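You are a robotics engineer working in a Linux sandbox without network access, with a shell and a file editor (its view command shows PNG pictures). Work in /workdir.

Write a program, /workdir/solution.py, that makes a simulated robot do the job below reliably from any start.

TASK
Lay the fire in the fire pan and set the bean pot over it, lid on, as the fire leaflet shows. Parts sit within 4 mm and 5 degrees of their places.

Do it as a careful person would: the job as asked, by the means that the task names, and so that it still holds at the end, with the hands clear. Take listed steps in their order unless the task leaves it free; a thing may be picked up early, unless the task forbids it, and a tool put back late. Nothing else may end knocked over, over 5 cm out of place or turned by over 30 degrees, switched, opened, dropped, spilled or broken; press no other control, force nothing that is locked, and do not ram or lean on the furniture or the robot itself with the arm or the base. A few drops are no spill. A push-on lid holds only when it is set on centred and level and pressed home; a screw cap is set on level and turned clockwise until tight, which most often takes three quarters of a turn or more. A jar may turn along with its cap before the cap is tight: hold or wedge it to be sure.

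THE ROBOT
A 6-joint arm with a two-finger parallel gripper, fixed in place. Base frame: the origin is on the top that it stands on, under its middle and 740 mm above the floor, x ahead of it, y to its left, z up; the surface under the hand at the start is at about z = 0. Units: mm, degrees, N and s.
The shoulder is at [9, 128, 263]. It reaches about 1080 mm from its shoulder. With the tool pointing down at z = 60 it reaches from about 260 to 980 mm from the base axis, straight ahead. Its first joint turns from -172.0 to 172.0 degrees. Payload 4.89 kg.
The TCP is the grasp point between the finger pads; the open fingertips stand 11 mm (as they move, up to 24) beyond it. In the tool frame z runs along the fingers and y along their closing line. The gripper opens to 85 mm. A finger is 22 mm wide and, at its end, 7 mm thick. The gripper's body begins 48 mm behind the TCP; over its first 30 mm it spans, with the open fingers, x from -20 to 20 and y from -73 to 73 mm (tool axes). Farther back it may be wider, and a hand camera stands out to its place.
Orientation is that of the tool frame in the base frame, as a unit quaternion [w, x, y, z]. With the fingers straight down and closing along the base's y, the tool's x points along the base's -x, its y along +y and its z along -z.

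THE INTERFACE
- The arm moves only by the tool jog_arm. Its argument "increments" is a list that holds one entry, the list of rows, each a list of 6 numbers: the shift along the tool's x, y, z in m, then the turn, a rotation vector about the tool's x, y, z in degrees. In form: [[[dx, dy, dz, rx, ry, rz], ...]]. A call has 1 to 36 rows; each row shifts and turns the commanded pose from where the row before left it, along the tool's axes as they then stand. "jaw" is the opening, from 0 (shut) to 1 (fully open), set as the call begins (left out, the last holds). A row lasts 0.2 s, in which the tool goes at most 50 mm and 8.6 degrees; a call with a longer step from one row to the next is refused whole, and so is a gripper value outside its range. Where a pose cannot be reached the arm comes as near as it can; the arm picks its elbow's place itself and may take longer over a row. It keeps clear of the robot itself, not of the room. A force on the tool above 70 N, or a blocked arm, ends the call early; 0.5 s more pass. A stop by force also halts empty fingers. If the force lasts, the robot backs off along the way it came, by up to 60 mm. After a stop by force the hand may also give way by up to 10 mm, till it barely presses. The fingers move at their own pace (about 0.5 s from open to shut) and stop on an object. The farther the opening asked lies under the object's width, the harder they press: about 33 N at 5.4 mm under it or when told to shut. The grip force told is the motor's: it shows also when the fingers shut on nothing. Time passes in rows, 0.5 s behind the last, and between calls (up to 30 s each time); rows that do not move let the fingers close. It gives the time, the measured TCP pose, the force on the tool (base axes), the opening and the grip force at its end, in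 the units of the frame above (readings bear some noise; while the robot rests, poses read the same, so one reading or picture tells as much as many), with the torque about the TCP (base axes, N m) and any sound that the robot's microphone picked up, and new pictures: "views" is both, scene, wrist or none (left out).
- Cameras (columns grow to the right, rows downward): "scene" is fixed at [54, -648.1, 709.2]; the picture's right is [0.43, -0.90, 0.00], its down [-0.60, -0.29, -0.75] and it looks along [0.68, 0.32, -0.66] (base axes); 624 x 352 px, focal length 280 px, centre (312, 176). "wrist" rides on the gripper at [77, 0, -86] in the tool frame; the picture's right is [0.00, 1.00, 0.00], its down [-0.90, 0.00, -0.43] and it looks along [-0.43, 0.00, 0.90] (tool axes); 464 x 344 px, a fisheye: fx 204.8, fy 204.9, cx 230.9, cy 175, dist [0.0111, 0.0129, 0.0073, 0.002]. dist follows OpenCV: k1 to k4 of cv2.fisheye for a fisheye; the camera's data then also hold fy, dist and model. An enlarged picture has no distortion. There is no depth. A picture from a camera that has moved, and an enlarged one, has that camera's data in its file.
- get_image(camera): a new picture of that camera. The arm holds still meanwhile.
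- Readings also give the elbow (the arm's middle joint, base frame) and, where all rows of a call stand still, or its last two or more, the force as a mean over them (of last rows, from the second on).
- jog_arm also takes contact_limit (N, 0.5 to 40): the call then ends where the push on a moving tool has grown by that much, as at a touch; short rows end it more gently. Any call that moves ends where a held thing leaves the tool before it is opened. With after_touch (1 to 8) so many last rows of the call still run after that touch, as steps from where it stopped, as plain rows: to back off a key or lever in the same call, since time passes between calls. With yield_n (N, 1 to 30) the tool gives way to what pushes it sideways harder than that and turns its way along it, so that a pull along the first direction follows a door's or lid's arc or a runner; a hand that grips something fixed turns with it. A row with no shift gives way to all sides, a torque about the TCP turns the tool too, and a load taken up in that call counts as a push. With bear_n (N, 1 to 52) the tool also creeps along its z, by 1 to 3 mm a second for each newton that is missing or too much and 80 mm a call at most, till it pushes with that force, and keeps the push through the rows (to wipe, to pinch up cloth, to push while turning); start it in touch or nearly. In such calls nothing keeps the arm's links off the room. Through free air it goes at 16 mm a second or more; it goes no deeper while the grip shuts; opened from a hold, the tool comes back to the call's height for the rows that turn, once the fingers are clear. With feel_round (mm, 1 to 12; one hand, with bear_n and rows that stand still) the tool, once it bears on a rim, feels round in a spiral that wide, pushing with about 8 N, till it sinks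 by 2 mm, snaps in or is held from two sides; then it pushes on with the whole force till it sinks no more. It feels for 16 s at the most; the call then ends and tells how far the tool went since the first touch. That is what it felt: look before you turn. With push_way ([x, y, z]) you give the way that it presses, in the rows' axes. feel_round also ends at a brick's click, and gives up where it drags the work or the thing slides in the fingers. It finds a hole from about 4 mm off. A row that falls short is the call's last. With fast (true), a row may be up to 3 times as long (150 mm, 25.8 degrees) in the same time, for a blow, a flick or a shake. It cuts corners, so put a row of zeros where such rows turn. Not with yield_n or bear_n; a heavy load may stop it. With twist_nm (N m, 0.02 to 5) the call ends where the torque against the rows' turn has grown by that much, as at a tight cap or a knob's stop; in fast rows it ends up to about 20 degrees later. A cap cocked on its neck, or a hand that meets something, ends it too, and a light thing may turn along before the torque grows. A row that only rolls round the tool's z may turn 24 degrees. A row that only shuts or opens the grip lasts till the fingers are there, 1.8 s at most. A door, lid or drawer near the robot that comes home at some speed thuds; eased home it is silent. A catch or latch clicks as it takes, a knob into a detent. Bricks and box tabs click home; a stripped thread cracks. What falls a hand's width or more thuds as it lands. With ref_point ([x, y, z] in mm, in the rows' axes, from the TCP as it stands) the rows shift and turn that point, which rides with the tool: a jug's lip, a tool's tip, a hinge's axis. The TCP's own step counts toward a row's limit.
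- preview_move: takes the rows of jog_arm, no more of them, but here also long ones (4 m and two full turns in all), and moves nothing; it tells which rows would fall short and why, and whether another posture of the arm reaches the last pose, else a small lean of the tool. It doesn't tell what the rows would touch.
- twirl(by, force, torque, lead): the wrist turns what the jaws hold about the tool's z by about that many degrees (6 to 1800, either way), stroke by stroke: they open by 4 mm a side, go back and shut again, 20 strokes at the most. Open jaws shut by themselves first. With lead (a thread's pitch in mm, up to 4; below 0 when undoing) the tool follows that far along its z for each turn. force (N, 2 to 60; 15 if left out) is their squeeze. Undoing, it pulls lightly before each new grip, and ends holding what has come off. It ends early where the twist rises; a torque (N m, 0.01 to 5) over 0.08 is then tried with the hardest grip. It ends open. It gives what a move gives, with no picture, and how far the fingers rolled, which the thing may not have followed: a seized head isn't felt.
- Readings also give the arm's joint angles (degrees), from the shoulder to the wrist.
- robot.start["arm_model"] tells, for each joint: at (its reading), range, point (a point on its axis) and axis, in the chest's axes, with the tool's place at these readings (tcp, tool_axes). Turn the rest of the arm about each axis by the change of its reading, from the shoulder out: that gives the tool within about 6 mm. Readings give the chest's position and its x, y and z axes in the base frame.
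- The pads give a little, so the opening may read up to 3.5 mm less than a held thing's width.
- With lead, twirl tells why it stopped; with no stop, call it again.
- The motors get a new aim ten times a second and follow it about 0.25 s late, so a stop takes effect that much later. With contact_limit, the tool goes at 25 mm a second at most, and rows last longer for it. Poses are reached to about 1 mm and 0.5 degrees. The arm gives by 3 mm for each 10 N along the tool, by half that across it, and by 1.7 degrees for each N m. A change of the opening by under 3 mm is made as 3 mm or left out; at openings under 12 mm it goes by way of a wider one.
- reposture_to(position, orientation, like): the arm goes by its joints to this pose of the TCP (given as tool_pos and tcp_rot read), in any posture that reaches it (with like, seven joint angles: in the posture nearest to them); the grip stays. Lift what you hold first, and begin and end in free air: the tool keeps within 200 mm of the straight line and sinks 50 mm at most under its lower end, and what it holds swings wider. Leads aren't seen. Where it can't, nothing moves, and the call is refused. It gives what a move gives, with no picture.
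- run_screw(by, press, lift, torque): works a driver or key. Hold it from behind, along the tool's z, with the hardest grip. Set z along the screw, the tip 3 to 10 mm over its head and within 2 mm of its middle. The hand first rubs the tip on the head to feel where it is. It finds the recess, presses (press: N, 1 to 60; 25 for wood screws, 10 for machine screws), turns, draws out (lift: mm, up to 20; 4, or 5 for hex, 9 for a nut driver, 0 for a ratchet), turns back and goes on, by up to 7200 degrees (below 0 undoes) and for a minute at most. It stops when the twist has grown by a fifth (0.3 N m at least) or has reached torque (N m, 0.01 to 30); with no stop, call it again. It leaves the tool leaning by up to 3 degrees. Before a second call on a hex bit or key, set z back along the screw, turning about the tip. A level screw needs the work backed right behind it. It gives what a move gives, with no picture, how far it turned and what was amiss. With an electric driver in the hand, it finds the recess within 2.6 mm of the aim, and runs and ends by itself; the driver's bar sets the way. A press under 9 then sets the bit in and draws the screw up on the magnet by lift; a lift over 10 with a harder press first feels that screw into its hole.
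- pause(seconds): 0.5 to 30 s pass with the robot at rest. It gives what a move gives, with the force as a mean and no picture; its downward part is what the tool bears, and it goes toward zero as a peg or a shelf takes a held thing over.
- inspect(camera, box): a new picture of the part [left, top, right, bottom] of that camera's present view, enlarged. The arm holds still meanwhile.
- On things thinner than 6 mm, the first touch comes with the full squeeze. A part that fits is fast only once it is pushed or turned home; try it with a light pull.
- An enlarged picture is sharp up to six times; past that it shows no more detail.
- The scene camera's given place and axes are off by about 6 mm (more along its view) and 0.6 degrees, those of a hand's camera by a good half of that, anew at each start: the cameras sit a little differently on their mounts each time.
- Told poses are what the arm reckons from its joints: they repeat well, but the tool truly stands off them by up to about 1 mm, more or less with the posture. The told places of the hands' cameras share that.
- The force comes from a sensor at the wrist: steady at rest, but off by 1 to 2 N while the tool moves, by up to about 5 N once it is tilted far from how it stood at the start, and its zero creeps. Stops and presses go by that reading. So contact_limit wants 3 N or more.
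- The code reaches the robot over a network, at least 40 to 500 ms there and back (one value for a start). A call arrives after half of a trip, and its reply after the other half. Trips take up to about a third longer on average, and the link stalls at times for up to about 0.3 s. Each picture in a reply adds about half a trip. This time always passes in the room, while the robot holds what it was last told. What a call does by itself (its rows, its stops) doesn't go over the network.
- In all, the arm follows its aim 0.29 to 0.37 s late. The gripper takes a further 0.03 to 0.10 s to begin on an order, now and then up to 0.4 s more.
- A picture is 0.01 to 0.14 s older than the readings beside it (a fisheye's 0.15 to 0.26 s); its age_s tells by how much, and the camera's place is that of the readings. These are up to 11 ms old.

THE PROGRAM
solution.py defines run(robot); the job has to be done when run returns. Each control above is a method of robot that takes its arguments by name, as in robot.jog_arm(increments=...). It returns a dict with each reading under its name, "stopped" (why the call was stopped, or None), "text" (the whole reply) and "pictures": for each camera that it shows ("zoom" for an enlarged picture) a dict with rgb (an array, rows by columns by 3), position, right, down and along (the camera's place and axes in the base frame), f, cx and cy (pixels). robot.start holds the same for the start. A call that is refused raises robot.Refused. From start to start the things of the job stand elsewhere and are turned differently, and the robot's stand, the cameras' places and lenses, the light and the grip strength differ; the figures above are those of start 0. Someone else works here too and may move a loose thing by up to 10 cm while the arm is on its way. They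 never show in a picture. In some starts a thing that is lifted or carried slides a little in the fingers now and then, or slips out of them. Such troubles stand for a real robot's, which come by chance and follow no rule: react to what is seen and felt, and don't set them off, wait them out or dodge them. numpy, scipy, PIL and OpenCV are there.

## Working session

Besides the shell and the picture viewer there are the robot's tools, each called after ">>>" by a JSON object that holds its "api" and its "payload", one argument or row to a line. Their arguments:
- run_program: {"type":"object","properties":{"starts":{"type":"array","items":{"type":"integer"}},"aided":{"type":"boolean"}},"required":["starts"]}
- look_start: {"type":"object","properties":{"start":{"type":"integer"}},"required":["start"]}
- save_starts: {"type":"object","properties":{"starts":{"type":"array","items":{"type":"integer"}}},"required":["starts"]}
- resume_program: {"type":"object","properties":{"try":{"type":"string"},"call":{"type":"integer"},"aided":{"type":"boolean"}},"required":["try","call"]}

Start 0 reads:
time_s: 0.0
tool_pos: [457.5, 301.5, 354.6]
tcp_rot: [-0.001, 0.0, 1.0, 0.0]
contact_force: [0.0, 0.0, 0.0]
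moment: [0.0, 0.0, 0.0]
grip_width: 85.3
grasp_force: 0.1
joint angles: [21.6, -0.1, 0.0, 103.5, 103.4, 90.0, 21.6]
elbow: [57.1, 6.1, 687.9]
chest position: [-0.1, 0.1, 263.0]
chest axes: [[1.0, -0.0004, 0.0], [0.0004, 1.0, 0.0], [0.0, 0.0, 1.0]]
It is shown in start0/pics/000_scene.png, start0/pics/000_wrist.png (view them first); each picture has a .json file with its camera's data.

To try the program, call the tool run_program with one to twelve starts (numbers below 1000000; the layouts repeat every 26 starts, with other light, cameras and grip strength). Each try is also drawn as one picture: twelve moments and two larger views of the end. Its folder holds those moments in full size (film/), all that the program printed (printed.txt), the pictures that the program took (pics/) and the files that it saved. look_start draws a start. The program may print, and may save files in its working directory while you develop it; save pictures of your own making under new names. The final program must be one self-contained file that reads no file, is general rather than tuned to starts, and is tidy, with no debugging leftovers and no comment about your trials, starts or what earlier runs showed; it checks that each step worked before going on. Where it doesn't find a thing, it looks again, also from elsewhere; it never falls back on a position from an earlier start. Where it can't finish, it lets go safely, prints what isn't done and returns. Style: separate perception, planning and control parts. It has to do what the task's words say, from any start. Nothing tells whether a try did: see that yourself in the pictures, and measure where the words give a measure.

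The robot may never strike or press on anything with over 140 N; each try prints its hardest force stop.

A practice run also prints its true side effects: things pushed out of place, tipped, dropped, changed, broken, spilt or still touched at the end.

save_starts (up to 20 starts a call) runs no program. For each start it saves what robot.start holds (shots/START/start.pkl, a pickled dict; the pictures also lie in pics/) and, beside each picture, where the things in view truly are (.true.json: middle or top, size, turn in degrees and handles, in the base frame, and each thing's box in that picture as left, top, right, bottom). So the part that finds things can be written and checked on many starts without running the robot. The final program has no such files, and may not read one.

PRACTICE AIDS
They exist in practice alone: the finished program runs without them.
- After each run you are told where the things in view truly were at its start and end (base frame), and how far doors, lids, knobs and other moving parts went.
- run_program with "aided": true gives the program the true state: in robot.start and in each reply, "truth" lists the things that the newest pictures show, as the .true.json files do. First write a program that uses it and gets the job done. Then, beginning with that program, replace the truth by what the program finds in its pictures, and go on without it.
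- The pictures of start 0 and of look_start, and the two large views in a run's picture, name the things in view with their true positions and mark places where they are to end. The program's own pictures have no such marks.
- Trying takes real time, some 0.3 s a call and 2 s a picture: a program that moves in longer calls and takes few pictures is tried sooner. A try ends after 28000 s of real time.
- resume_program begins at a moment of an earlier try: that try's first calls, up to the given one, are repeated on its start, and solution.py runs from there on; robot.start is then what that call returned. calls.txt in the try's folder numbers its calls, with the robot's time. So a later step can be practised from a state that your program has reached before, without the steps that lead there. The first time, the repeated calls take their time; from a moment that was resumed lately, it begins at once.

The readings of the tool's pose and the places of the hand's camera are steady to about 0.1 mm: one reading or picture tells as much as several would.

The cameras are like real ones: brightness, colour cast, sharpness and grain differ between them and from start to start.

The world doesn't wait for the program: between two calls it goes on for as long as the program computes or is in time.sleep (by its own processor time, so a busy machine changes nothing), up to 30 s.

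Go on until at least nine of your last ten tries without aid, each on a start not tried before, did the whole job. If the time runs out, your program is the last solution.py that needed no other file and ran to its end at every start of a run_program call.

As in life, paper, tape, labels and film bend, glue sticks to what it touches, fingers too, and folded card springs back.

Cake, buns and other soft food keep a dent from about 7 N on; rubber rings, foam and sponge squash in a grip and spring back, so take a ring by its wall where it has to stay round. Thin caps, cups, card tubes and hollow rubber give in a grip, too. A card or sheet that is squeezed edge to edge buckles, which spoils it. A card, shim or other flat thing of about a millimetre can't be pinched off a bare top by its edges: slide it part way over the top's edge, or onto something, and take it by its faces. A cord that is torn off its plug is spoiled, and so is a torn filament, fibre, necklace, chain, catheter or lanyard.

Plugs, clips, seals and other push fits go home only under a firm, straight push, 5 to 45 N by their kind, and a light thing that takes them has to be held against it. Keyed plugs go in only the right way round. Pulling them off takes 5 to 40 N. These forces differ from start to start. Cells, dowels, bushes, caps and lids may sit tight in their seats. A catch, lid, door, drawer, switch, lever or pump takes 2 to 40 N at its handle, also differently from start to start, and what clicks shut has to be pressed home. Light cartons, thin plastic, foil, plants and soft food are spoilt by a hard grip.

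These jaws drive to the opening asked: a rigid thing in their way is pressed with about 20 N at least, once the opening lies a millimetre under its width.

```bash
cd /workdir; ls -laR . | head -50; cat start0/pics/*.json; nproc; free -g; python3 -c "import cv2, scipy, numpy; print(cv2.__version__, scipy.__version__, numpy.__version__)"
```

```text
.:
total 16
drwxr-xr-x  4 agent agent 4096 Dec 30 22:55 .
drwxr-xr-x 22 root  root  4096 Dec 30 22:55 ..
drwxr-xr-x  2 agent agent 4096 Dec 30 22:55 pics
drwxr-xr-x  3 agent agent 4096 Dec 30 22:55 start0

./pics:
total 8
drwxr-xr-x 2 agent agent 4096 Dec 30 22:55 .
drwxr-xr-x 4 agent agent 4096 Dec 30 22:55 ..

./start0:
total 12
drwxr-xr-x 3 agent agent 4096 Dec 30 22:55 .
drwxr-xr-x 4 agent agent 4096 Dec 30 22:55 ..
drwxr-xr-x 2 agent agent 4096 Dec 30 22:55 pics

./start0/pics:
total 632
drwxr-xr-x 2 agent agent   4096 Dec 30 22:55 .
drwxr-xr-x 3 agent agent   4096 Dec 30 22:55 ..
-rw-r--r-- 1 agent agent    194 Jan  1  1970 000_scene.json
-rw-r--r-- 1 agent agent 381758 Jan  1  1970 000_scene.png
-rw-r--r-- 1 agent agent    266 Jan  1  1970 000_wrist.json
-rw-r--r-- 1 agent agent 242883 Jan  1  1970 000_wrist.png
{"position": [54.0, -648.1, 709.2], "right": [0.4317, -0.902, 0.0], "down": [-0.5957, -0.2851, -0.7509], "along": [0.6773, 0.3242, -0.6604], "f": 279.8, "cx": 312.0, "cy": 176.0, "age_s": 0.053}{"position": [380.5, 300.4, 440.8], "right": [-0.0004, 1.0, 0.0006], "down": [0.9035, 0.0002, 0.4287], "along": [0.4287, 0.0007, -0.9035], "f": 204.8, "cx": 230.9, "cy": 175.0, "fy": 204.9, "dist": [0.0111, 0.0129, 0.0073, 0.002], "model": "fisheye", "age_s": 0.196}2
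               total        used        free      shared  buff/cache   available
Mem:               3           0           3           0           0           3
Swap:              0           0           0
4.12.0 1.16.1 2.3.5
```

View /workdir/start0/pics/000_scene.png

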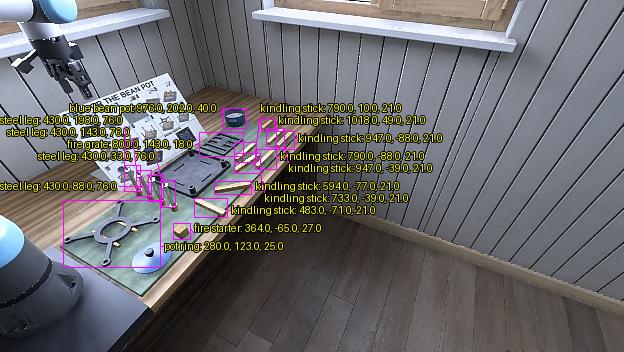

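View /workdir/start0/pics/000_wrist.png

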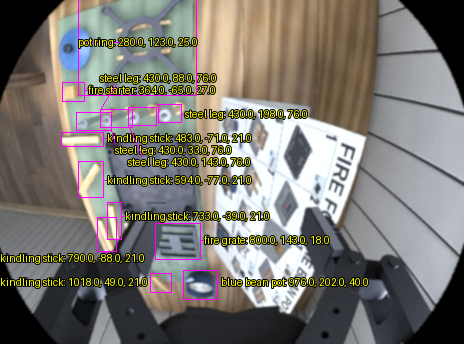

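>>> {"api": "save_starts", "payload": {
  "starts": [0,1,2,3,4,5,6,7,8,9,10,11,12]
}}

```text
shots/0: start.pkl, pics/000_scene.true.json, pics/000_wrist.true.json
shots/1: start.pkl, pics/000_scene.true.json, pics/000_wrist.true.json
shots/2: start.pkl, pics/000_scene.true.json, pics/000_wrist.true.json
shots/3: start.pkl, pics/000_scene.true.json, pics/000_wrist.true.json
shots/4: start.pkl, pics/000_scene.true.json, pics/000_wrist.true.json
shots/5: start.pkl, pics/000_scene.true.json, pics/000_wrist.true.json
shots/6: start.pkl, pics/000_scene.true.json, pics/000_wrist.true.json
shots/7: start.pkl, pics/000_scene.true.json, pics/000_wrist.true.json
shots/8: start.pkl, pics/000_scene.true.json, pics/000_wrist.true.json
shots/9: start.pkl, pics/000_scene.true.json, pics/000_wrist.true.json
shots/10: start.pkl, pics/000_scene.true.json, pics/000_wrist.true.json
shots/11: start.pkl, pics/000_scene.true.json, pics/000_wrist.true.json
shots/12: start.pkl, pics/000_scene.true.json, pics/000_wrist.true.json
```

>>> {"api": "look_start", "payload": {
  "start": 1
}}

```text
time_s: 0.0
tool_pos: [483.0, -57.4, 356.8]
tcp_rot: [0.0, 0.0, 1.0, 0.0]
contact_force: [0.0, 0.0, 0.0]
moment: [0.0, 0.0, 0.0]
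grip_width: 85.2
grasp_force: 0.0
joint angles: [-26.0, -10.5, 0.0, 112.6, 102.1, 90.0, -26.0]
elbow: [-7.0, 40.1, 680.8]
chest position: [-0.0, -0.1, 263.0]
chest axes: [[1.0, 0.0, 0.0], [0.0, 1.0, 0.0], [0.0, 0.0, 1.0]]
pictures: runs/002_start1/pics/000_scene.png, runs/002_start1/pics/000_wrist.png
```

```bash
cd /workdir; cat shots/0/pics/000_scene.true.json; echo; cat shots/0/pics/000_wrist.true.json; echo; python3 -c "
import pickle
d=pickle.load(open('shots/0/start.pkl','rb'))
for k,v in d.items():
    if k!='pictures': print(k, v)
for k,v in d['pictures'].items():
    print(k,{a:(b if a!='rgb' else b.shape) for a,b in v.items()})
"; ls -R shots/0 runs
```

```text
{"time_s": 0.0, "things": [{"name": "fire grate", "centre": [800.0, 143.0, 18.0], "size": [130.0, 130.0, 11.0], "yaw": 0.0, "tilt": 0, "foot_top_z": [12.0, 23.0], "box": [199, 132, 243, 156]}, {"name": "fire starter", "centre": [364.0, -65.0, 27.0], "size": [30.0, 30.0, 30.0], "yaw": 86.0, "tilt": 0, "foot_top_z": [12.0, 42.0], "box": [173, 223, 190, 239]}, {"name": "kindling stick", "centre": [594.0, -77.0, 21.0], "size": [125.0, 18.0, 18.0], "yaw": -48.0, "tilt": 0, "foot_top_z": [12.0, 30.0], "box": [214, 181, 251, 194]}, {"name": "kindling stick", "centre": [483.0, -71.0, 21.0], "size": [125.0, 18.0, 18.0], "yaw": 88.0, "tilt": 0, "foot_top_z": [12.0, 30.0], "box": [194, 198, 227, 217]}, {"name": "kindling stick", "centre": [790.0, 10.0, 21.0], "size": [125.0, 18.0, 18.0], "yaw": 0.0, "tilt": 0, "foot_top_z": [12.0, 30.0], "box": [234, 142, 256, 162]}, {"name": "kindling stick", "centre": [733.0, -39.0, 21.0], "size": [125.0, 18.0, 18.0], "yaw": 170.0, "tilt": 0, "foot_top_z": [12.0, 30.0], "box": [234, 153, 260, 173]}, {"name": "kindling stick", "centre": [790.0, -88.0, 21.0], "size": [125.0, 18.0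, 18.0], "yaw": 0.0, "tilt": 0, "foot_top_z": [12.0, 30.0], "box": [255, 149, 276, 169]}, {"name": "kindling stick", "centre": [1018.0, 49.0, 21.0], "size": [125.0, 18.0, 18.0], "yaw": 12.0, "tilt": 11, "foot_top_z": [0.0, 41.0], "box": [261, 119, 274, 131]}, {"name": "kindling stick", "centre": [947.0, -39.0, 21.0], "size": [125.0, 18.0, 18.0], "yaw": 0.0, "tilt": 0, "foot_top_z": [12.0, 30.0], "box": [266, 128, 284, 146]}, {"name": "kindling stick", "centre": [947.0, -88.0, 21.0], "size": [125.0, 18.0, 18.0], "yaw": 0.0, "tilt": 0, "foot_top_z": [12.0, 30.0], "box": [276, 131, 294, 149]}, {"name": "steel leg", "centre": [430.0, 33.0, 76.0], "size": [20.0, 20.0, 128.0], "yaw": 0.0, "tilt": 0, "foot_top_z": [12.0, 140.0], "box": [161, 180, 175, 207]}, {"name": "steel leg", "centre": [430.0, 88.0, 76.0], "size": [20.0, 20.0, 128.0], "yaw": 0.0, "tilt": 0, "foot_top_z": [12.0, 140.0], "box": [148, 175, 163, 201]}, {"name": "steel leg", "centre": [430.0, 143.0, 76.0], "size": [20.0, 20.0, 128.0], "yaw": 0.0, "tilt": 0, "foot_top_z": [12.0, 140.0], "box": [136, 170, 151, 196]}, {"name": "steel leg", "centre": [430.0, 198.0, 76.0], "size": [20.0, 20.0, 128.0], "yaw": 0.0, "tilt": 0, "foot_top_z": [12.0, 140.0], "box": [124, 165, 140, 191]}, {"name": "pot ring", "centre": [280.0, 123.0, 25.0], "size": [189.0, 188.0, 8.0], "yaw": 0.0, "tilt": 0, "foot_top_z": [21.0, 29.0], "box": [63, 200, 160, 267]}, {"name": "blue bean pot", "centre": [976.0, 202.0, 40.0], "size": [98.0, 132.0, 56.0], "yaw": 120.0, "tilt": 0, "foot_top_z": [12.0, 68.0], "box": [223, 108, 246, 128]}]}
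{"time_s": 0.0, "things": [{"name": "fire grate", "centre": [800.0, 143.0, 18.0], "size": [130.0, 130.0, 11.0], "yaw": 0.0, "tilt": 0, "foot_top_z": [12.0, 23.0], "box": [155, 223, 200, 259]}, {"name": "fire starter", "centre": [364.0, -65.0, 27.0], "size": [30.0, 30.0, 30.0], "yaw": 86.0, "tilt": 0, "foot_top_z": [12.0, 42.0], "box": [62, 82, 84, 101]}, {"name": "kindling stick", "centre": [594.0, -77.0, 21.0], "size": [125.0, 18.0, 18.0], "yaw": -48.0, "tilt": 0, "foot_top_z": [12.0, 30.0], "box": [78, 161, 103, 197]}, {"name": "kindling stick", "centre": [483.0, -71.0, 21.0], "size": [125.0, 18.0, 18.0], "yaw": 88.0, "tilt": 0, "foot_top_z": [12.0, 30.0], "box": [61, 132, 103, 146]}, {"name": "kindling stick", "centre": [790.0, 10.0, 21.0], "size": [125.0, 18.0, 18.0], "yaw": 0.0, "tilt": 0, "foot_top_z": [12.0, 30.0]}, {"name": "kindling stick", "centre": [733.0, -39.0, 21.0], "size": [125.0, 18.0, 18.0], "yaw": 170.0, "tilt": 0, "foot_top_z": [12.0, 30.0], "box": [107, 202, 121, 239]}, {"name": "kindling stick", "centre": [790.0, -88.0, 21.0], "size": [125.0, 18.0, 18.0], "yaw": 0.0, "tilt": 0, "foot_top_z": [12.0, 30.0], "box": [97, 217, 116, 251]}, {"name": "kindling stick", "centre": [1018.0, 49.0, 21.0], "size": [125.0, 18.0, 18.0], "yaw": 12.0, "tilt": 11, "foot_top_z": [0.0, 41.0], "box": [150, 273, 171, 292]}, {"name": "kindling stick", "centre": [947.0, -39.0, 21.0], "size": [125.0, 18.0, 18.0], "yaw": 0.0, "tilt": 0, "foot_top_z": [12.0, 30.0]}, {"name": "kindling stick", "centre": [947.0, -88.0, 21.0], "size": [125.0, 18.0, 18.0], "yaw": 0.0, "tilt": 0, "foot_top_z": [12.0, 30.0]}, {"name": "steel leg", "centre": [430.0, 33.0, 76.0], "size": [20.0, 20.0, 128.0], "yaw": 0.0, "tilt": 0, "foot_top_z": [12.0, 140.0], "box": [76, 112, 111, 130]}, {"name": "steel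 leg", "centre": [430.0, 88.0, 76.0], "size": [20.0, 20.0, 128.0], "yaw": 0.0, "tilt": 0, "foot_top_z": [12.0, 140.0], "box": [100, 109, 132, 127]}, {"name": "steel leg", "centre": [430.0, 143.0, 76.0], "size": [20.0, 20.0, 128.0], "yaw": 0.0, "tilt": 0, "foot_top_z": [12.0, 140.0], "box": [128, 107, 156, 125]}, {"name": "steel leg", "centre": [430.0, 198.0, 76.0], "size": [20.0, 20.0, 128.0], "yaw": 0.0, "tilt": 0, "foot_top_z": [12.0, 140.0], "box": [158, 104, 181, 122]}, {"name": "pot ring", "centre": [280.0, 123.0, 25.0], "size": [189.0, 188.0, 8.0], "yaw": 0.0, "tilt": 0, "foot_top_z": [21.0, 29.0], "box": [78, -12, 196, 95]}, {"name": "blue bean pot", "centre": [976.0, 202.0, 40.0], "size": [98.0, 132.0, 56.0], "yaw": 120.0, "tilt": 0, "foot_top_z": [12.0, 68.0], "box": [183, 270, 217, 299]}]}
stopped None
text time_s: 0.0
tool_pos: [457.5, 301.5, 354.6]
tcp_rot: [-0.001, 0.0, 1.0, 0.0]
contact_force: [0.0, 0.0, 0.0]
moment: [0.0, 0.0, 0.0]
grip_width: 85.3
grasp_force: 0.1
joint angles: [21.6, -0.1, 0.0, 103.5, 103.4, 90.0, 21.6]
elbow: [57.1, 6.1, 687.9]
chest position: [-0.1, 0.1, 263.0]
chest axes: [[1.0, -0.0004, 0.0], [0.0004, 1.0, 0.0], [0.0, 0.0, 1.0]]
time_s 0.0
tool_pos [457.5, 301.5, 354.6]
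tcp_rot [-0.001, 0.0, 1.0, 0.0]
contact_force [0.0, 0.0, 0.0]
moment [0.0, 0.0, 0.0]
grip_width 85.3
grasp_force 0.1
joint angles [21.6, -0.1, 0.0, 103.5, 103.4, 90.0, 21.6]
elbow [57.1, 6.1, 687.9]
chest position [-0.1, 0.1, 263.0]
chest axes [[1.0, -0.0004, 0.0], [0.0004, 1.0, 0.0], [0.0, 0.0, 1.0]]
arm_model {'at': [21.6, -0.07, 0.0, 103.52, 103.38, 89.96, 21.59], 'range': [[-170.0, 170.0], [-95.0, 112.0], [0.0, 0.0], [2.0, 164.0], [-66.0, 273.0], [-170.0, 170.0], [-175.0, 175.0]], 'point': [[60.0, 0.0, 0.0], [9.2, 128.3, 0.0], [9.2, 128.3, 0.0], [56.9, 6.3, 425.0], [411.4, 146.7, 333.9], [364.6, 264.7, 333.9], [457.5, 301.6, 233.8]], 'axis': [[0.0, 0.0, 1.0], [-0.3682, 0.9298, 0.0], [0.0, 0.0, 0.0], [-0.3682, 0.9298, 0.0], [0.3682, -0.9298, 0.0], [-0.9298, -0.3682, 0.0012], [-0.0014, 0.0003, -1.0]], 'slides': [False, False, False, False, False, False, False], 'tcp': [457.3, 301.6, 91.7], 'tool_axes': [[-1.0, -0.0001, 0.0014], [-0.0001, 1.0, 0.0003], [-0.0014, 0.0003, -1.0]]}
scene {'position': array([  54. , -648.1,  709.2]), 'right': array([ 0.4317, -0.902 ,  0.    ]), 'down': array([-0.5957, -0.2851, -0.7509]), 'along': array([ 0.6773,  0.3242, -0.6604]), 'f': 279.8, 'cx': 312.0, 'cy': 176.0, 'age_s': 0.053, 'rgb': (352, 624, 3)}
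wrist {'position': array([380.5, 300.4, 440.8]), 'right': array([-4.e-04,  1.e+00,  6.e-04]), 'down': array([9.035e-01, 2.000e-04, 4.287e-01]), 'along': array([ 4.287e-01,  7.000e-04, -9.035e-01]), 'f': 204.8, 'cx': 230.9, 'cy': 175.0, 'fy': 204.9, 'dist': array([0.0111, 0.0129, 0.0073, 0.002 ]), 'model': 'fisheye', 'age_s': 0.196, 'rgb': (344, 464, 3)}
runs:
002_start1

runs/002_start1:
pics

runs/002_start1/pics:
000_scene.json
000_scene.png
000_wrist.json
000_wrist.png

shots/0:
pics
start.pkl

shots/0/pics:
000_scene.json
000_scene.png
000_scene.true.json
000_wrist.json
000_wrist.png
000_wrist.true.json
```

View /workdir/runs/002_start1/pics/000_scene.png

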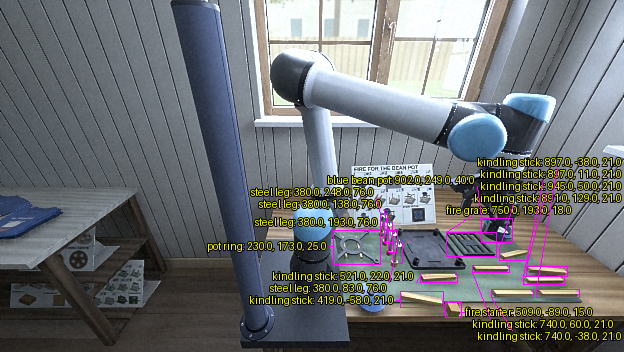

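View /workdir/runs/002_start1/pics/000_wrist.png

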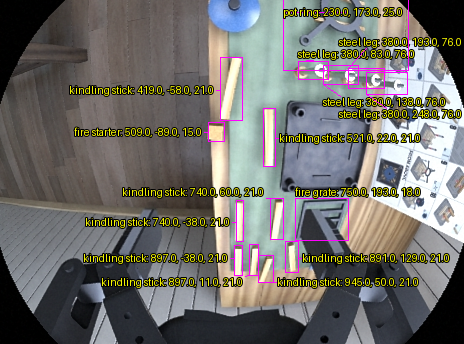

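>>> {"api": "save_starts", "payload": {
  "starts": [13,14,15,16,17,18,19,20,21,22,23,24,25]
}}

```text
shots/13: start.pkl, pics/000_scene.true.json, pics/000_wrist.true.json
shots/14: start.pkl, pics/000_scene.true.json, pics/000_wrist.true.json
shots/15: start.pkl, pics/000_scene.true.json, pics/000_wrist.true.json
shots/16: start.pkl, pics/000_scene.true.json, pics/000_wrist.true.json
shots/17: start.pkl, pics/000_scene.true.json, pics/000_wrist.true.json
shots/18: start.pkl, pics/000_scene.true.json, pics/000_wrist.true.json
shots/19: start.pkl, pics/000_scene.true.json, pics/000_wrist.true.json
shots/20: start.pkl, pics/000_scene.true.json, pics/000_wrist.true.json
shots/21: start.pkl, pics/000_scene.true.json, pics/000_wrist.true.json
shots/22: start.pkl, pics/000_scene.true.json, pics/000_wrist.true.json
shots/23: start.pkl, pics/000_scene.true.json, pics/000_wrist.true.json
shots/24: start.pkl, pics/000_scene.true.json, pics/000_wrist.true.json
shots/25: start.pkl, pics/000_scene.true.json, pics/000_wrist.true.json
```

```bash
cd /workdir; mkdir -p dev; cat > dev/tab.py <<'E'
import json,pickle,sys
for s in range(26):
    try: d=pickle.load(open(f'shots/{s}/start.pkl','rb'))
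    except: continue
    T={}
    for c in('scene','wrist'):
        for t in json.load(open(f'shots/{s}/pics/000_{c}.true.json'))['things']:
            T[(t['name'],tuple(t['centre']))]=t
    print('==',s,d['tool_pos'],d['chest position'],'scene',d['pictures']['scene']['position'],d['pictures']['scene']['f'],d['pictures']['scene']['rgb'].shape, d['pictures']['wrist']['f'])
    names=sorted(set(k[0] for k in T))
    for n in names:
        print('  ',n,[ (*[int(x) for x in t['centre']],int(t['yaw']))+((('T',t['tilt']),) if t['tilt'] else ()) for k,t in T.items() if k[0]==n], set(tuple(t['size']) for k,t in T.items() if k[0]==n))
E
python3 dev/tab.py
```

```text
== 0 [457.5, 301.5, 354.6] [-0.1, 0.1, 263.0] scene [  54.  -648.1  709.2] 279.8 (352, 624, 3) 204.8
   blue bean pot [(976, 202, 40, 120)] {(98.0, 132.0, 56.0)}
   fire grate [(800, 143, 18, 0)] {(130.0, 130.0, 11.0)}
   fire starter [(364, -65, 27, 86)] {(30.0, 30.0, 30.0)}
   kindling stick [(594, -77, 21, -48), (483, -71, 21, 88), (790, 10, 21, 0), (733, -39, 21, 170), (790, -88, 21, 0), (1018, 49, 21, 12, ('T', 11)), (947, -39, 21, 0), (947, -88, 21, 0)] {(125.0, 18.0, 18.0)}
   pot ring [(280, 123, 25, 0)] {(189.0, 188.0, 8.0)}
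   steel leg [(430, 33, 76, 0), (430, 88, 76, 0), (430, 143, 76, 0), (430, 198, 76, 0)] {(20.0, 20.0, 128.0)}
== 1 [483.0, -57.4, 356.8] [-0.0, -0.1, 263.0] scene [  50.1 -494.8  710.3] 211.7 (352, 624, 3) 204.8
   blue bean pot [(902, 249, 40, -1)] {(98.0, 132.0, 56.0)}
   fire grate [(750, 193, 18, 0)] {(130.0, 130.0, 11.0)}
   fire starter [(509, -89, 15, -6, ('T', 90))] {(30.0, 30.0, 30.0)}
   kindling stick [(521, 22, 21, -177), (419, -58, 21, 168), (740, 60, 21, 0), (891, 129, 21, 13), (740, -38, 21, 0), (945, 50, 21, 174), (897, 11, 21, 0), (897, -38, 21, 0)] {(125.0, 18.0, 18.0)}
   pot ring [(230, 173, 25, 0)] {(189.0, 188.0, 8.0)}
   steel leg [(380, 83, 76, 0), (380, 138, 76, 0), (380, 193, 76, 0), (380, 248, 76, 0)] {(20.0, 20.0, 128.0)}
== 2 [309.4, -304.6, 324.4] [0.0, -0.0, 263.2] scene [ 221.5 -645.9  549.1] 284.7 (352, 624, 3) 204.8
   blue bean pot [(955, -98, 40, -73)] {(98.0, 132.0, 56.0)}
   fire grate [(800, -157, 18, 0)] {(130.0, 130.0, 11.0)}
   fire starter [(450, -321, 27, -108)] {(30.0, 30.0, 30.0)}
   kindling stick [(595, -339, 21, 0), (595, -388, 21, 0), (701, -369, 21, 95), (790, -339, 21, 0), (790, -388, 21, 0), (947, -290, 21, 0), (947, -339, 21, 0), (928, -250, 21, 5)] {(125.0, 18.0, 18.0)}
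   pot ring [(280, -177, 25, 0)] {(189.0, 188.0, 8.0)}
   steel leg [(430, -267, 76, 0), (430, -212, 76, 0), (430, -157, 76, 0), (430, -102, 76, 0)] {(20.0, 20.0, 128.0)}
== 3 [467.9, 34.0, 306.6] [-0.0, -0.1, 263.0] scene [222.5 498.1 708.1] 273.4 (352, 624, 3) 204.8
   blue bean pot [(950, 133, 40, 0)] {(98.0, 132.0, 56.0)}
   fire grate [(800, 143, 18, 0)] {(130.0, 130.0, 11.0)}
   fire starter [(367, -79, 27, 130)] {(30.0, 30.0, 30.0)}
   kindling stick [(476, -37, 21, -180), (513, -103, 21, -22), (790, 10, 21, 0), (790, -39, 21, 0), (790, -88, 21, 0), (947, 10, 21, 0), (947, -39, 21, 0), (947, -88, 21, 0)] {(125.0, 18.0, 18.0)}
   pot ring [(280, 123, 25, 0)] {(189.0, 188.0, 8.0)}
   steel leg [(430, 33, 76, 0), (430, 88, 76, 0), (430, 143, 76, 0), (430, 198, 76, 0)] {(20.0, 20.0, 128.0)}
== 4 [548.2, -300.6, 317.5] [0.1, 0.3, 262.8] scene [ 220.8 -495.8  549. ] 215.4 (352, 624, 3) 204.8
   blue bean pot [(904, 155, 40, 156)] {(98.0, 132.0, 56.0)}
   fire grate [(750, 93, 18, 0)] {(130.0, 130.0, 11.0)}
   fire starter [(304, -85, 27, -6)] {(30.0, 30.0, 30.0)}
   kindling stick [(474, -85, 21, -177), (470, -160, 21, -174), (740, -40, 21, 0), (740, -89, 21, 0), (740, -138, 21, 0), (897, -40, 21, 0), (956, 20, 21, -9), (897, -138, 21, 0)] {(125.0, 18.0, 18.0)}
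   pot ring [(230, 73, 25, 0)] {(189.0, 188.0, 8.0)}
   steel leg [(380, -17, 76, 0), (380, 38, 76, 0), (380, 93, 76, 0), (380, 148, 76, 0)] {(20.0, 20.0, 128.0)}
== 5 [226.0, -581.6, 292.9] [0.2, -0.1, 263.0] scene [ 399.6 -648.3  707.4] 245.9 (352, 624, 3) 204.8
   blue bean pot [(812, -561, 40, -171)] {(98.0, 132.0, 56.0)}
   fire grate [(667, -465, 18, -45)] {(130.0, 130.0, 11.0)}
   fire starter [(318, -498, 22, -74, ('T', 23))] {(30.0, 30.0, 30.0)}
   kindling stick [(197, -382, 9, 135, ('T', 90)), (383, -455, 21, 118), (566, -552, 21, -45), (531, -586, 21, -45), (474, -661, 9, 137, ('T', 90)), (677, -663, 21, -45), (642, -697, 21, -45), (607, -732, 21, -45)] {(125.0, 18.0, 18.0)}
   pot ring [(285, -111, 25, -45)] {(189.0, 188.0, 8.0)}
   steel leg [(327, -281, 76, -45), (366, -242, 76, -45), (405, -203, 76, -45), (444, -164, 76, -45)] {(20.0, 20.0, 128.0)}
== 6 [354.9, -360.6, 321.2] [0.0, 0.2, 263.0] scene [220.  495.9 708.9] 259.7 (352, 624, 3) 204.8
   blue bean pot [(906, 176, 40, 36)] {(98.0, 132.0, 56.0)}
   fire grate [(750, 93, 18, 0)] {(130.0, 130.0, 11.0)}
   fire starter [(368, -141, 27, 93)] {(30.0, 30.0, 30.0)}
   kindling stick [(545, -89, 21, 0), (545, -138, 21, 0), (740, -40, 21, 0), (939, 26, 21, 14), (740, -138, 21, 0), (923, -36, 21, 172), (915, -99, 21, 180), (954, -185, 9, -9, ('T', 90))] {(125.0, 18.0, 18.0)}
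   pot ring [(230, 73, 25, 0)] {(189.0, 188.0, 8.0)}
   steel leg [(380, -17, 76, 0), (380, 38, 76, 0), (380, 93, 76, 0), (380, 148, 76, 0)] {(20.0, 20.0, 128.0)}
== 7 [453.7, 394.3, 276.8] [0.0, -0.0, 263.0] scene [  51.1 -495.1  550. ] 263.8 (352, 624, 3) 204.8
   blue bean pot [(945, 217, 40, -18)] {(98.0, 132.0, 56.0)}
   fire grate [(800, 193, 18, 0)] {(130.0, 130.0, 11.0)}
   fire starter [(370, -97, 15, 152, ('T', 90))] {(30.0, 30.0, 30.0)}
   kindling stick [(561, -41, 21, -27), (419, -2, 21, 12), (957, 66, 21, 179), (790, 11, 21, 0), (777, -86, 9, 174, ('T', 90)), (687, -19, 21, 89), (947, 11, 21, 0), (942, -54, 21, -156)] {(125.0, 18.0, 18.0)}
   pot ring [(280, 173, 25, 0)] {(189.0, 188.0, 8.0)}
   steel leg [(430, 83, 76, 0), (430, 138, 76, 0), (430, 193, 76, 0), (430, 248, 76, 0)] {(20.0, 20.0, 128.0)}
== 8 [258.2, -461.2, 336.7] [0.1, -0.2, 263.1] scene [ 402.5 -648.   548.1] 188.7 (352, 624, 3) 204.8
   blue bean pot [(817, -547, 40, 162)] {(98.0, 132.0, 56.0)}
   fire grate [(667, -465, 18, -45)] {(130.0, 130.0, 11.0)}
   fire starter [(173, -327, 27, -178)] {(30.0, 30.0, 30.0)}
   kindling stick [(356, -414, 21, 136), (267, -372, 21, -132), (566, -552, 21, -45), (389, -513, 21, -50), (501, -606, 21, -77), (677, -663, 21, -45), (642, -697, 21, -45), (599, -779, 9, 140)] {(125.0, 18.0, 18.0)}
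   pot ring [(285, -111, 25, -45)] {(189.0, 188.0, 8.0)}
   steel leg [(327, -281, 76, -45), (366, -242, 76, -45), (405, -203, 76, -45), (444, -164, 76, -45)] {(20.0, 20.0, 128.0)}
== 9 [422.8, 121.4, 305.5] [0.0, 0.0, 262.8] scene [  52.9 -646.4  709.3] 264.3 (352, 624, 3) 204.8
   blue bean pot [(971, 258, 40, 16)] {(98.0, 132.0, 56.0)}
   fire grate [(800, 193, 18, 0)] {(130.0, 130.0, 11.0)}
   fire starter [(390, -52, 27, -169)] {(30.0, 30.0, 30.0)}
   kindling stick [(525, -50, 21, 135), (654, -53, 21, -156), (790, 60, 21, 0), (790, 11, 21, 0), (790, -38, 21, 0), (956, 57, 21, 165), (947, 11, 21, 0), (947, -38, 21, 0)] {(125.0, 18.0, 18.0)}
   pot ring [(280, 173, 25, 0)] {(189.0, 188.0, 8.0)}
   steel leg [(430, 83, 76, 0), (430, 138, 76, 0), (430, 193, 76, 0), (430, 248, 76, 0)] {(20.0, 20.0, 128.0)}
== 10 [516.3, -6.5, 338.2] [0.1, 0.1, 263.0] scene [221.6 495.9 549.2] 223.5 (352, 624, 3) 204.8
   blue bean pot [(970, 189, 40, -37)] {(98.0, 132.0, 56.0)}
   fire grate [(800, 193, 18, 0)] {(130.0, 130.0, 11.0)}
   fire starter [(420, 21, 27, -131)] {(30.0, 30.0, 30.0)}
   kindling stick [(595, 11, 21, 0), (487, -58, 21, 10), (790, 60, 21, 0), (797, -11, 21, -177), (787, -74, 17, 167, ('T', 21)), (947, 60, 21, 0), (947, 11, 21, 0), (947, -38, 21, 0)] {(125.0, 18.0, 18.0)}
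   pot ring [(280, 173, 25, 0)] {(189.0, 188.0, 8.0)}
   steel leg [(430, 83, 76, 0), (430, 138, 76, 0), (430, 193, 76, 0), (430, 248, 76, 0)] {(20.0, 20.0, 128.0)}
== 11 [493.4, 398.7, 332.1] [0.1, 0.1, 262.9] scene [  51.6 -495.2  550.2] 226.9 (352, 624, 3) 204.8
   blue bean pot [(931, 209, 40, 2)] {(98.0, 132.0, 56.0)}
   fire grate [(800, 193, 18, 0)] {(130.0, 130.0, 11.0)}
   fire starter [(385, -87, 15, -25, ('T', 90))] {(30.0, 30.0, 30.0)}
   kindling stick [(595, 11, 21, 0), (645, -88, 9, -8, ('T', 90)), (775, 72, 21, 150), (790, 11, 21, 0), (790, -38, 21, 0), (947, 60, 21, 0), (947, 11, 21, 0), (947, -38, 21, 0)] {(125.0, 18.0, 18.0)}
   pot ring [(280, 173, 25, 0)] {(189.0, 188.0, 8.0)}
   steel leg [(430, 83, 76, 0), (430, 138, 76, 0), (430, 193, 76, 0), (430, 248, 76, 0)] {(20.0, 20.0, 128.0)}
== 12 [458.2, -247.2, 259.4] [0.0, -0.2, 263.1] scene [401.8 497.4 708.1] 274.4 (352, 624, 3) 204.8
   blue bean pot [(900, 183, 40, 0)] {(98.0, 132.0, 56.0)}
   fire grate [(750, 193, 18, 0)] {(130.0, 130.0, 11.0)}
   fire starter [(412, -89, 15, -172, ('T', 90))] {(30.0, 30.0, 30.0)}
   kindling stick [(545, 11, 21, 0), (545, -38, 21, 0), (740, 60, 21, 0), (740, 11, 21, 0), (697, -54, 21, -175), (923, 71, 21, -158), (939, 10, 21, 1), (897, -38, 21, 0)] {(125.0, 18.0, 18.0)}
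   pot ring [(230, 173, 25, 0)] {(189.0, 188.0, 8.0)}
   steel leg [(380, 83, 76, 0), (380, 138, 76, 0), (380, 193, 76, 0), (380, 248, 76, 0)] {(20.0, 20.0, 128.0)}
== 13 [494.8, 222.8, 277.7] [-0.1, -0.1, 263.0] scene [  54.5 -647.9  550. ] 254.2 (352, 624, 3) 204.8
   blue bean pot [(950, 133, 40, 0)] {(98.0, 132.0, 56.0)}
   fire grate [(800, 143, 18, 0)] {(130.0, 130.0, 11.0)}
   fire starter [(469, -78, 27, -132)] {(30.0, 30.0, 30.0)}
   kindling stick [(595, -39, 21, 0), (595, -88, 21, 0), (815, -96, 21, 1), (781, -6, 21, -134), (689, -85, 21, -84), (947, 10, 21, 0), (947, -39, 21, 0), (1013, -126, 9, 2)] {(125.0, 18.0, 18.0)}
   pot ring [(280, 123, 25, 0)] {(189.0, 188.0, 8.0)}
   steel leg [(430, 33, 76, 0), (430, 88, 76, 0), (430, 143, 76, 0), (430, 198, 76, 0)] {(20.0, 20.0, 128.0)}
== 14 [456.2, -332.7, 294.5] [0.1, -0.1, 263.0] scene [222.9 647.3 708.7] 239.3 (352, 624, 3) 204.8
   blue bean pot [(967, 242, 40, -168)] {(98.0, 132.0, 56.0)}
   fire grate [(800, 193, 18, 0)] {(130.0, 130.0, 11.0)}
   fire starter [(382, -83, 15, -83)] {(30.0, 30.0, 30.0)}
   kindling stick [(427, -7, 21, 11), (717, -46, 21, -2), (790, 60, 21, 0), (953, 109, 21, -174), (604, 18, 21, -4), (947, 60, 21, 0), (995, 23, 21, 1), (947, -38, 21, 0)] {(125.0, 18.0, 18.0)}
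   pot ring [(280, 173, 25, 0)] {(189.0, 188.0, 8.0)}
   steel leg [(430, 83, 76, 0), (430, 138, 76, 0), (430, 193, 76, 0), (430, 248, 76, 0)] {(20.0, 20.0, 128.0)}
== 15 [414.5, 329.2, 321.0] [0.0, -0.2, 263.0] scene [ 398.5 -645.9  709. ] 212.8 (352, 624, 3) 204.8
   blue bean pot [(900, 183, 40, 0)] {(98.0, 132.0, 56.0)}
   fire grate [(750, 193, 18, 0)] {(130.0, 130.0, 11.0)}
   fire starter [(422, 9, 27, -35)] {(30.0, 30.0, 30.0)}
   kindling stick [(545, 11, 21, 0), (545, -38, 21, 0), (740, 60, 21, 0), (740, 11, 21, 0), (712, -52, 21, 32), (897, 60, 21, 0), (897, 11, 21, 0), (894, -69, 19, -161, ('T', 21))] {(125.0, 18.0, 18.0)}
   pot ring [(230, 173, 25, 0)] {(189.0, 188.0, 8.0)}
   steel leg [(380, 83, 76, 0), (380, 138, 76, 0), (380, 193, 76, 0), (380, 248, 76, 0)] {(20.0, 20.0, 128.0)}
== 16 [399.3, 266.2, 319.9] [-0.1, 0.0, 262.9] scene [  53.9 -646.5  710.4] 212.4 (352, 624, 3) 204.8
   blue bean pot [(980, 153, 40, 160)] {(98.0, 132.0, 56.0)}
   fire grate [(800, 143, 18, 0)] {(130.0, 130.0, 11.0)}
   fire starter [(489, -90, 27, -30)] {(30.0, 30.0, 30.0)}
   kindling stick [(595, -39, 21, 0), (612, -87, 21, -17), (790, 10, 21, 0), (764, -41, 21, -7), (790, -88, 21, 0), (998, 35, 21, 174), (947, -39, 21, 0), (947, -88, 21, 0)] {(125.0, 18.0, 18.0)}
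   pot ring [(280, 123, 25, 0)] {(189.0, 188.0, 8.0)}
   steel leg [(430, 33, 76, 0), (430, 88, 76, 0), (430, 143, 76, 0), (430, 198, 76, 0)] {(20.0, 20.0, 128.0)}
== 17 [584.7, -245.4, 270.1] [0.1, 0.0, 263.0] scene [  53.6 -497.9  548.9] 249.3 (352, 624, 3) 204.8
   blue bean pot [(950, 133, 40, 0)] {(98.0, 132.0, 56.0)}
   fire grate [(800, 143, 18, 0)] {(130.0, 130.0, 11.0)}
   fire starter [(433, -17, 27, 28)] {(30.0, 30.0, 30.0)}
   kindling stick [(595, -39, 21, 0), (595, -88, 21, 0), (804, 25, 21, -148), (745, -56, 21, 6), (775, -107, 21, 7), (1027, 59, 9, 90), (947, -39, 21, 0), (1006, -103, 21, -12)] {(125.0, 18.0, 18.0)}
   pot ring [(280, 123, 25, 0)] {(189.0, 188.0, 8.0)}
   steel leg [(430, 33, 76, 0), (430, 88, 76, 0), (430, 143, 76, 0), (430, 198, 76, 0)] {(20.0, 20.0, 128.0)}
== 18 [602.0, -84.3, 297.3] [0.0, -0.2, 263.0] scene [  52.7 -495.8  550.1] 232.8 (352, 624, 3) 204.8
   blue bean pot [(907, 178, 40, -142)] {(98.0, 132.0, 56.0)}
   fire grate [(750, 143, 18, 0)] {(130.0, 130.0, 11.0)}
   fire starter [(372, -89, 27, -79)] {(30.0, 30.0, 30.0)}
   kindling stick [(432, -34, 21, -1), (583, -137, 9, -6, ('T', 90)), (740, 10, 21, 0), (740, -39, 21, 0), (740, -88, 21, 0), (897, 10, 21, 0), (928, -39, 21, 163), (897, -88, 21, 0)] {(125.0, 18.0, 18.0)}
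   pot ring [(230, 123, 25, 0)] {(189.0, 188.0, 8.0)}
   steel leg [(380, 33, 76, 0), (380, 88, 76, 0), (380, 143, 76, 0), (380, 198, 76, 0)] {(20.0, 20.0, 128.0)}
== 19 [585.8, 29.7, 331.1] [-0.1, 0.1, 262.8] scene [  54.6 -646.7  551.5] 214.9 (352, 624, 3) 204.8
   blue bean pot [(951, 245, 40, 168)] {(98.0, 132.0, 56.0)}
   fire grate [(800, 193, 18, 0)] {(130.0, 130.0, 11.0)}
   fire starter [(352, -43, 27, 129)] {(30.0, 30.0, 30.0)}
   kindling stick [(595, 11, 21, 0), (554, -74, 17, 166, ('T', 21)), (790, 60, 21, 0), (733, 6, 21, 0), (804, -52, 21, -13), (1008, 58, 21, -165), (947, 11, 21, 0), (947, -38, 21, 0)] {(125.0, 18.0, 18.0)}
   pot ring [(280, 173, 25, 0)] {(189.0, 188.0, 8.0)}
   steel leg [(430, 83, 76, 0), (430, 138, 76, 0), (430, 193, 76, 0), (430, 248, 76, 0)] {(20.0, 20.0, 128.0)}
== 20 [450.1, 147.4, 283.5] [0.1, -0.0, 262.8] scene [220.8 496.2 548.7] 249.8 (352, 624, 3) 204.8
   blue bean pot [(924, 260, 40, -1)] {(98.0, 132.0, 56.0)}
   fire grate [(750, 193, 18, 0)] {(130.0, 130.0, 11.0)}
   fire starter [(342, -47, 27, -28)] {(30.0, 30.0, 30.0)}
   kindling stick [(572, -39, 21, 45), (448, -19, 21, -84), (740, 60, 21, 0), (740, 11, 21, 0), (777, -51, 21, 16), (897, 60, 21, 0), (897, 11, 21, 0), (955, -61, 21, -149)] {(125.0, 18.0, 18.0)}
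   pot ring [(230, 173, 25, 0)] {(189.0, 188.0, 8.0)}
   steel leg [(380, 83, 76, 0), (380, 138, 76, 0), (380, 193, 76, 0), (380, 248, 76, 0)] {(20.0, 20.0, 128.0)}
== 21 [527.4, -141.7, 320.0] [-0.0, -0.0, 263.0] scene [  52.  -496.5  708.8] 289.3 (352, 624, 3) 204.8
   blue bean pot [(915, 163, 40, 79)] {(98.0, 132.0, 56.0)}
   fire grate [(750, 93, 18, 0)] {(130.0, 130.0, 11.0)}
   fire starter [(446, -156, 27, -177)] {(30.0, 30.0, 30.0)}
   kindling stick [(545, -89, 21, 0), (537, -167, 19, -14, ('T', 27)), (747, -6, 21, -6), (731, -82, 21, -15), (705, -168, 20, 22, ('T', 19)), (907, 54, 21, 157), (910, -67, 21, 160), (960, -157, 21, -3)] {(125.0, 18.0, 18.0)}
   pot ring [(230, 73, 25, 0)] {(189.0, 188.0, 8.0)}
   steel leg [(380, -17, 76, 0), (380, 38, 76, 0), (380, 93, 76, 0), (380, 148, 76, 0)] {(20.0, 20.0, 128.0)}
== 22 [414.9, -200.5, 284.4] [0.0, -0.1, 262.8] scene [222.1 497.1 708.5] 292.7 (352, 624, 3) 204.8
   blue bean pot [(900, 133, 40, 0)] {(98.0, 132.0, 56.0)}
   fire grate [(750, 143, 18, 0)] {(130.0, 130.0, 11.0)}
   fire starter [(374, -92, 27, -83)] {(30.0, 30.0, 30.0)}
   kindling stick [(502, -50, 21, 160), (601, -105, 21, -4), (740, 10, 21, 0), (740, -39, 21, 0), (740, -88, 21, 0), (976, -125, 9, 5), (897, -39, 21, 0), (897, -88, 21, 0)] {(125.0, 18.0, 18.0)}
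   pot ring [(230, 123, 25, 0)] {(189.0, 188.0, 8.0)}
   steel leg [(380, 33, 76, 0), (380, 88, 76, 0), (380, 143, 76, 0), (380, 198, 76, 0)] {(20.0, 20.0, 128.0)}
== 23 [502.7, -58.5, 301.9] [0.0, 0.1, 263.1] scene [  54.1 -497.7  549.5] 240.9 (352, 624, 3) 204.8
   blue bean pot [(958, 181, 40, -23)] {(98.0, 132.0, 56.0)}
   fire grate [(800, 143, 18, 0)] {(130.0, 130.0, 11.0)}
   fire starter [(367, -28, 27, -116)] {(30.0, 30.0, 30.0)}
   kindling stick [(613, -84, 21, 179), (466, -70, 21, -105), (790, 10, 21, 0), (790, -39, 21, 0), (793, -106, 21, -151), (1019, 25, 20, -6, ('T', 11)), (947, -39, 21, 0), (947, -88, 21, 0)] {(125.0, 18.0, 18.0)}
   pot ring [(280, 123, 25, 0)] {(189.0, 188.0, 8.0)}
   steel leg [(430, 33, 76, 0), (430, 88, 76, 0), (430, 143, 76, 0), (430, 198, 76, 0)] {(20.0, 20.0, 128.0)}
== 24 [501.9, 79.6, 283.5] [0.0, -0.1, 263.2] scene [220.3 495.3 549.5] 215.5 (352, 624, 3) 204.8
   blue bean pot [(921, 185, 40, 79)] {(98.0, 132.0, 56.0)}
   fire grate [(750, 193, 18, 0)] {(130.0, 130.0, 11.0)}
   fire starter [(395, 14, 27, 73)] {(30.0, 30.0, 30.0)}
   kindling stick [(545, 11, 21, 0), (545, -38, 21, 0), (740, 60, 21, 0), (740, 11, 21, 0), (740, -38, 21, 0), (934, 96, 21, -7), (959, 21, 21, -179), (915, -83, 9, -11, ('T', 90))] {(125.0, 18.0, 18.0)}
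   pot ring [(230, 173, 25, 0)] {(189.0, 188.0, 8.0)}
   steel leg [(380, 83, 76, 0), (380, 138, 76, 0), (380, 193, 76, 0), (380, 248, 76, 0)] {(20.0, 20.0, 128.0)}
== 25 [494.8, 404.4, 346.0] [-0.0, -0.0, 263.0] scene [ 221.3 -639.9  546.4] 252.8 (352, 624, 3) 204.8
   blue bean pot [(957, 185, 40, 146)] {(98.0, 132.0, 56.0)}
   fire grate [(800, 143, 18, 0)] {(130.0, 130.0, 11.0)}
   fire starter [(376, -67, 27, 50)] {(30.0, 30.0, 30.0)}
   kindling stick [(595, -39, 21, 0), (466, -71, 21, -74), (790, 10, 21, 0), (790, -39, 21, 0), (707, -111, 21, 153), (947, 10, 21, 0), (947, -39, 21, 0), (947, -88, 21, 0)] {(125.0, 18.0, 18.0)}
   pot ring [(280, 123, 25, 0)] {(189.0, 188.0, 8.0)}
   steel leg [(430, 33, 76, 0), (430, 88, 76, 0), (430, 143, 76, 0), (430, 198, 76, 0)] {(20.0, 20.0, 128.0)}
```

```bash
cd /workdir; cat > dev/mont.py <<'E'
import pickle,cv2,numpy as np,sys
def mont(ims,cols):
    h=max(i.shape[0] for i in ims); w=max(i.shape[1] for i in ims)
    rows=(len(ims)+cols-1)//cols
    o=np.zeros((rows*h,cols*w,3),np.uint8)
    for k,i in enumerate(ims):
        o[(k//cols)*h:(k//cols)*h+i.shape[0],(k%cols)*w:(k%cols)*w+i.shape[1]]=i
    return o
if __name__=='__main__':
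    cam=sys.argv[1]; S=[int(x) for x in sys.argv[3:]]
    ims=[]
    for s in S:
        im=pickle.load(open(f'shots/{s}/start.pkl','rb'))['pictures'][cam]['rgb'][...,::-1].copy()
        cv2.putText(im,str(s),(5,20),0,0.7,(0,255,255),2)
        ims.append(im)
    cv2.imwrite('dev/m_%s.png'%cam,mont(ims,int(sys.argv[2])))
E
python3 dev/mont.py scene 3 0 1 2 3 4 5 6 7 8 10 12 14; python3 dev/mont.py wrist 4 0 1 2 3 4 5 6 7 8 10 12 14
```

```text
(no output)
```

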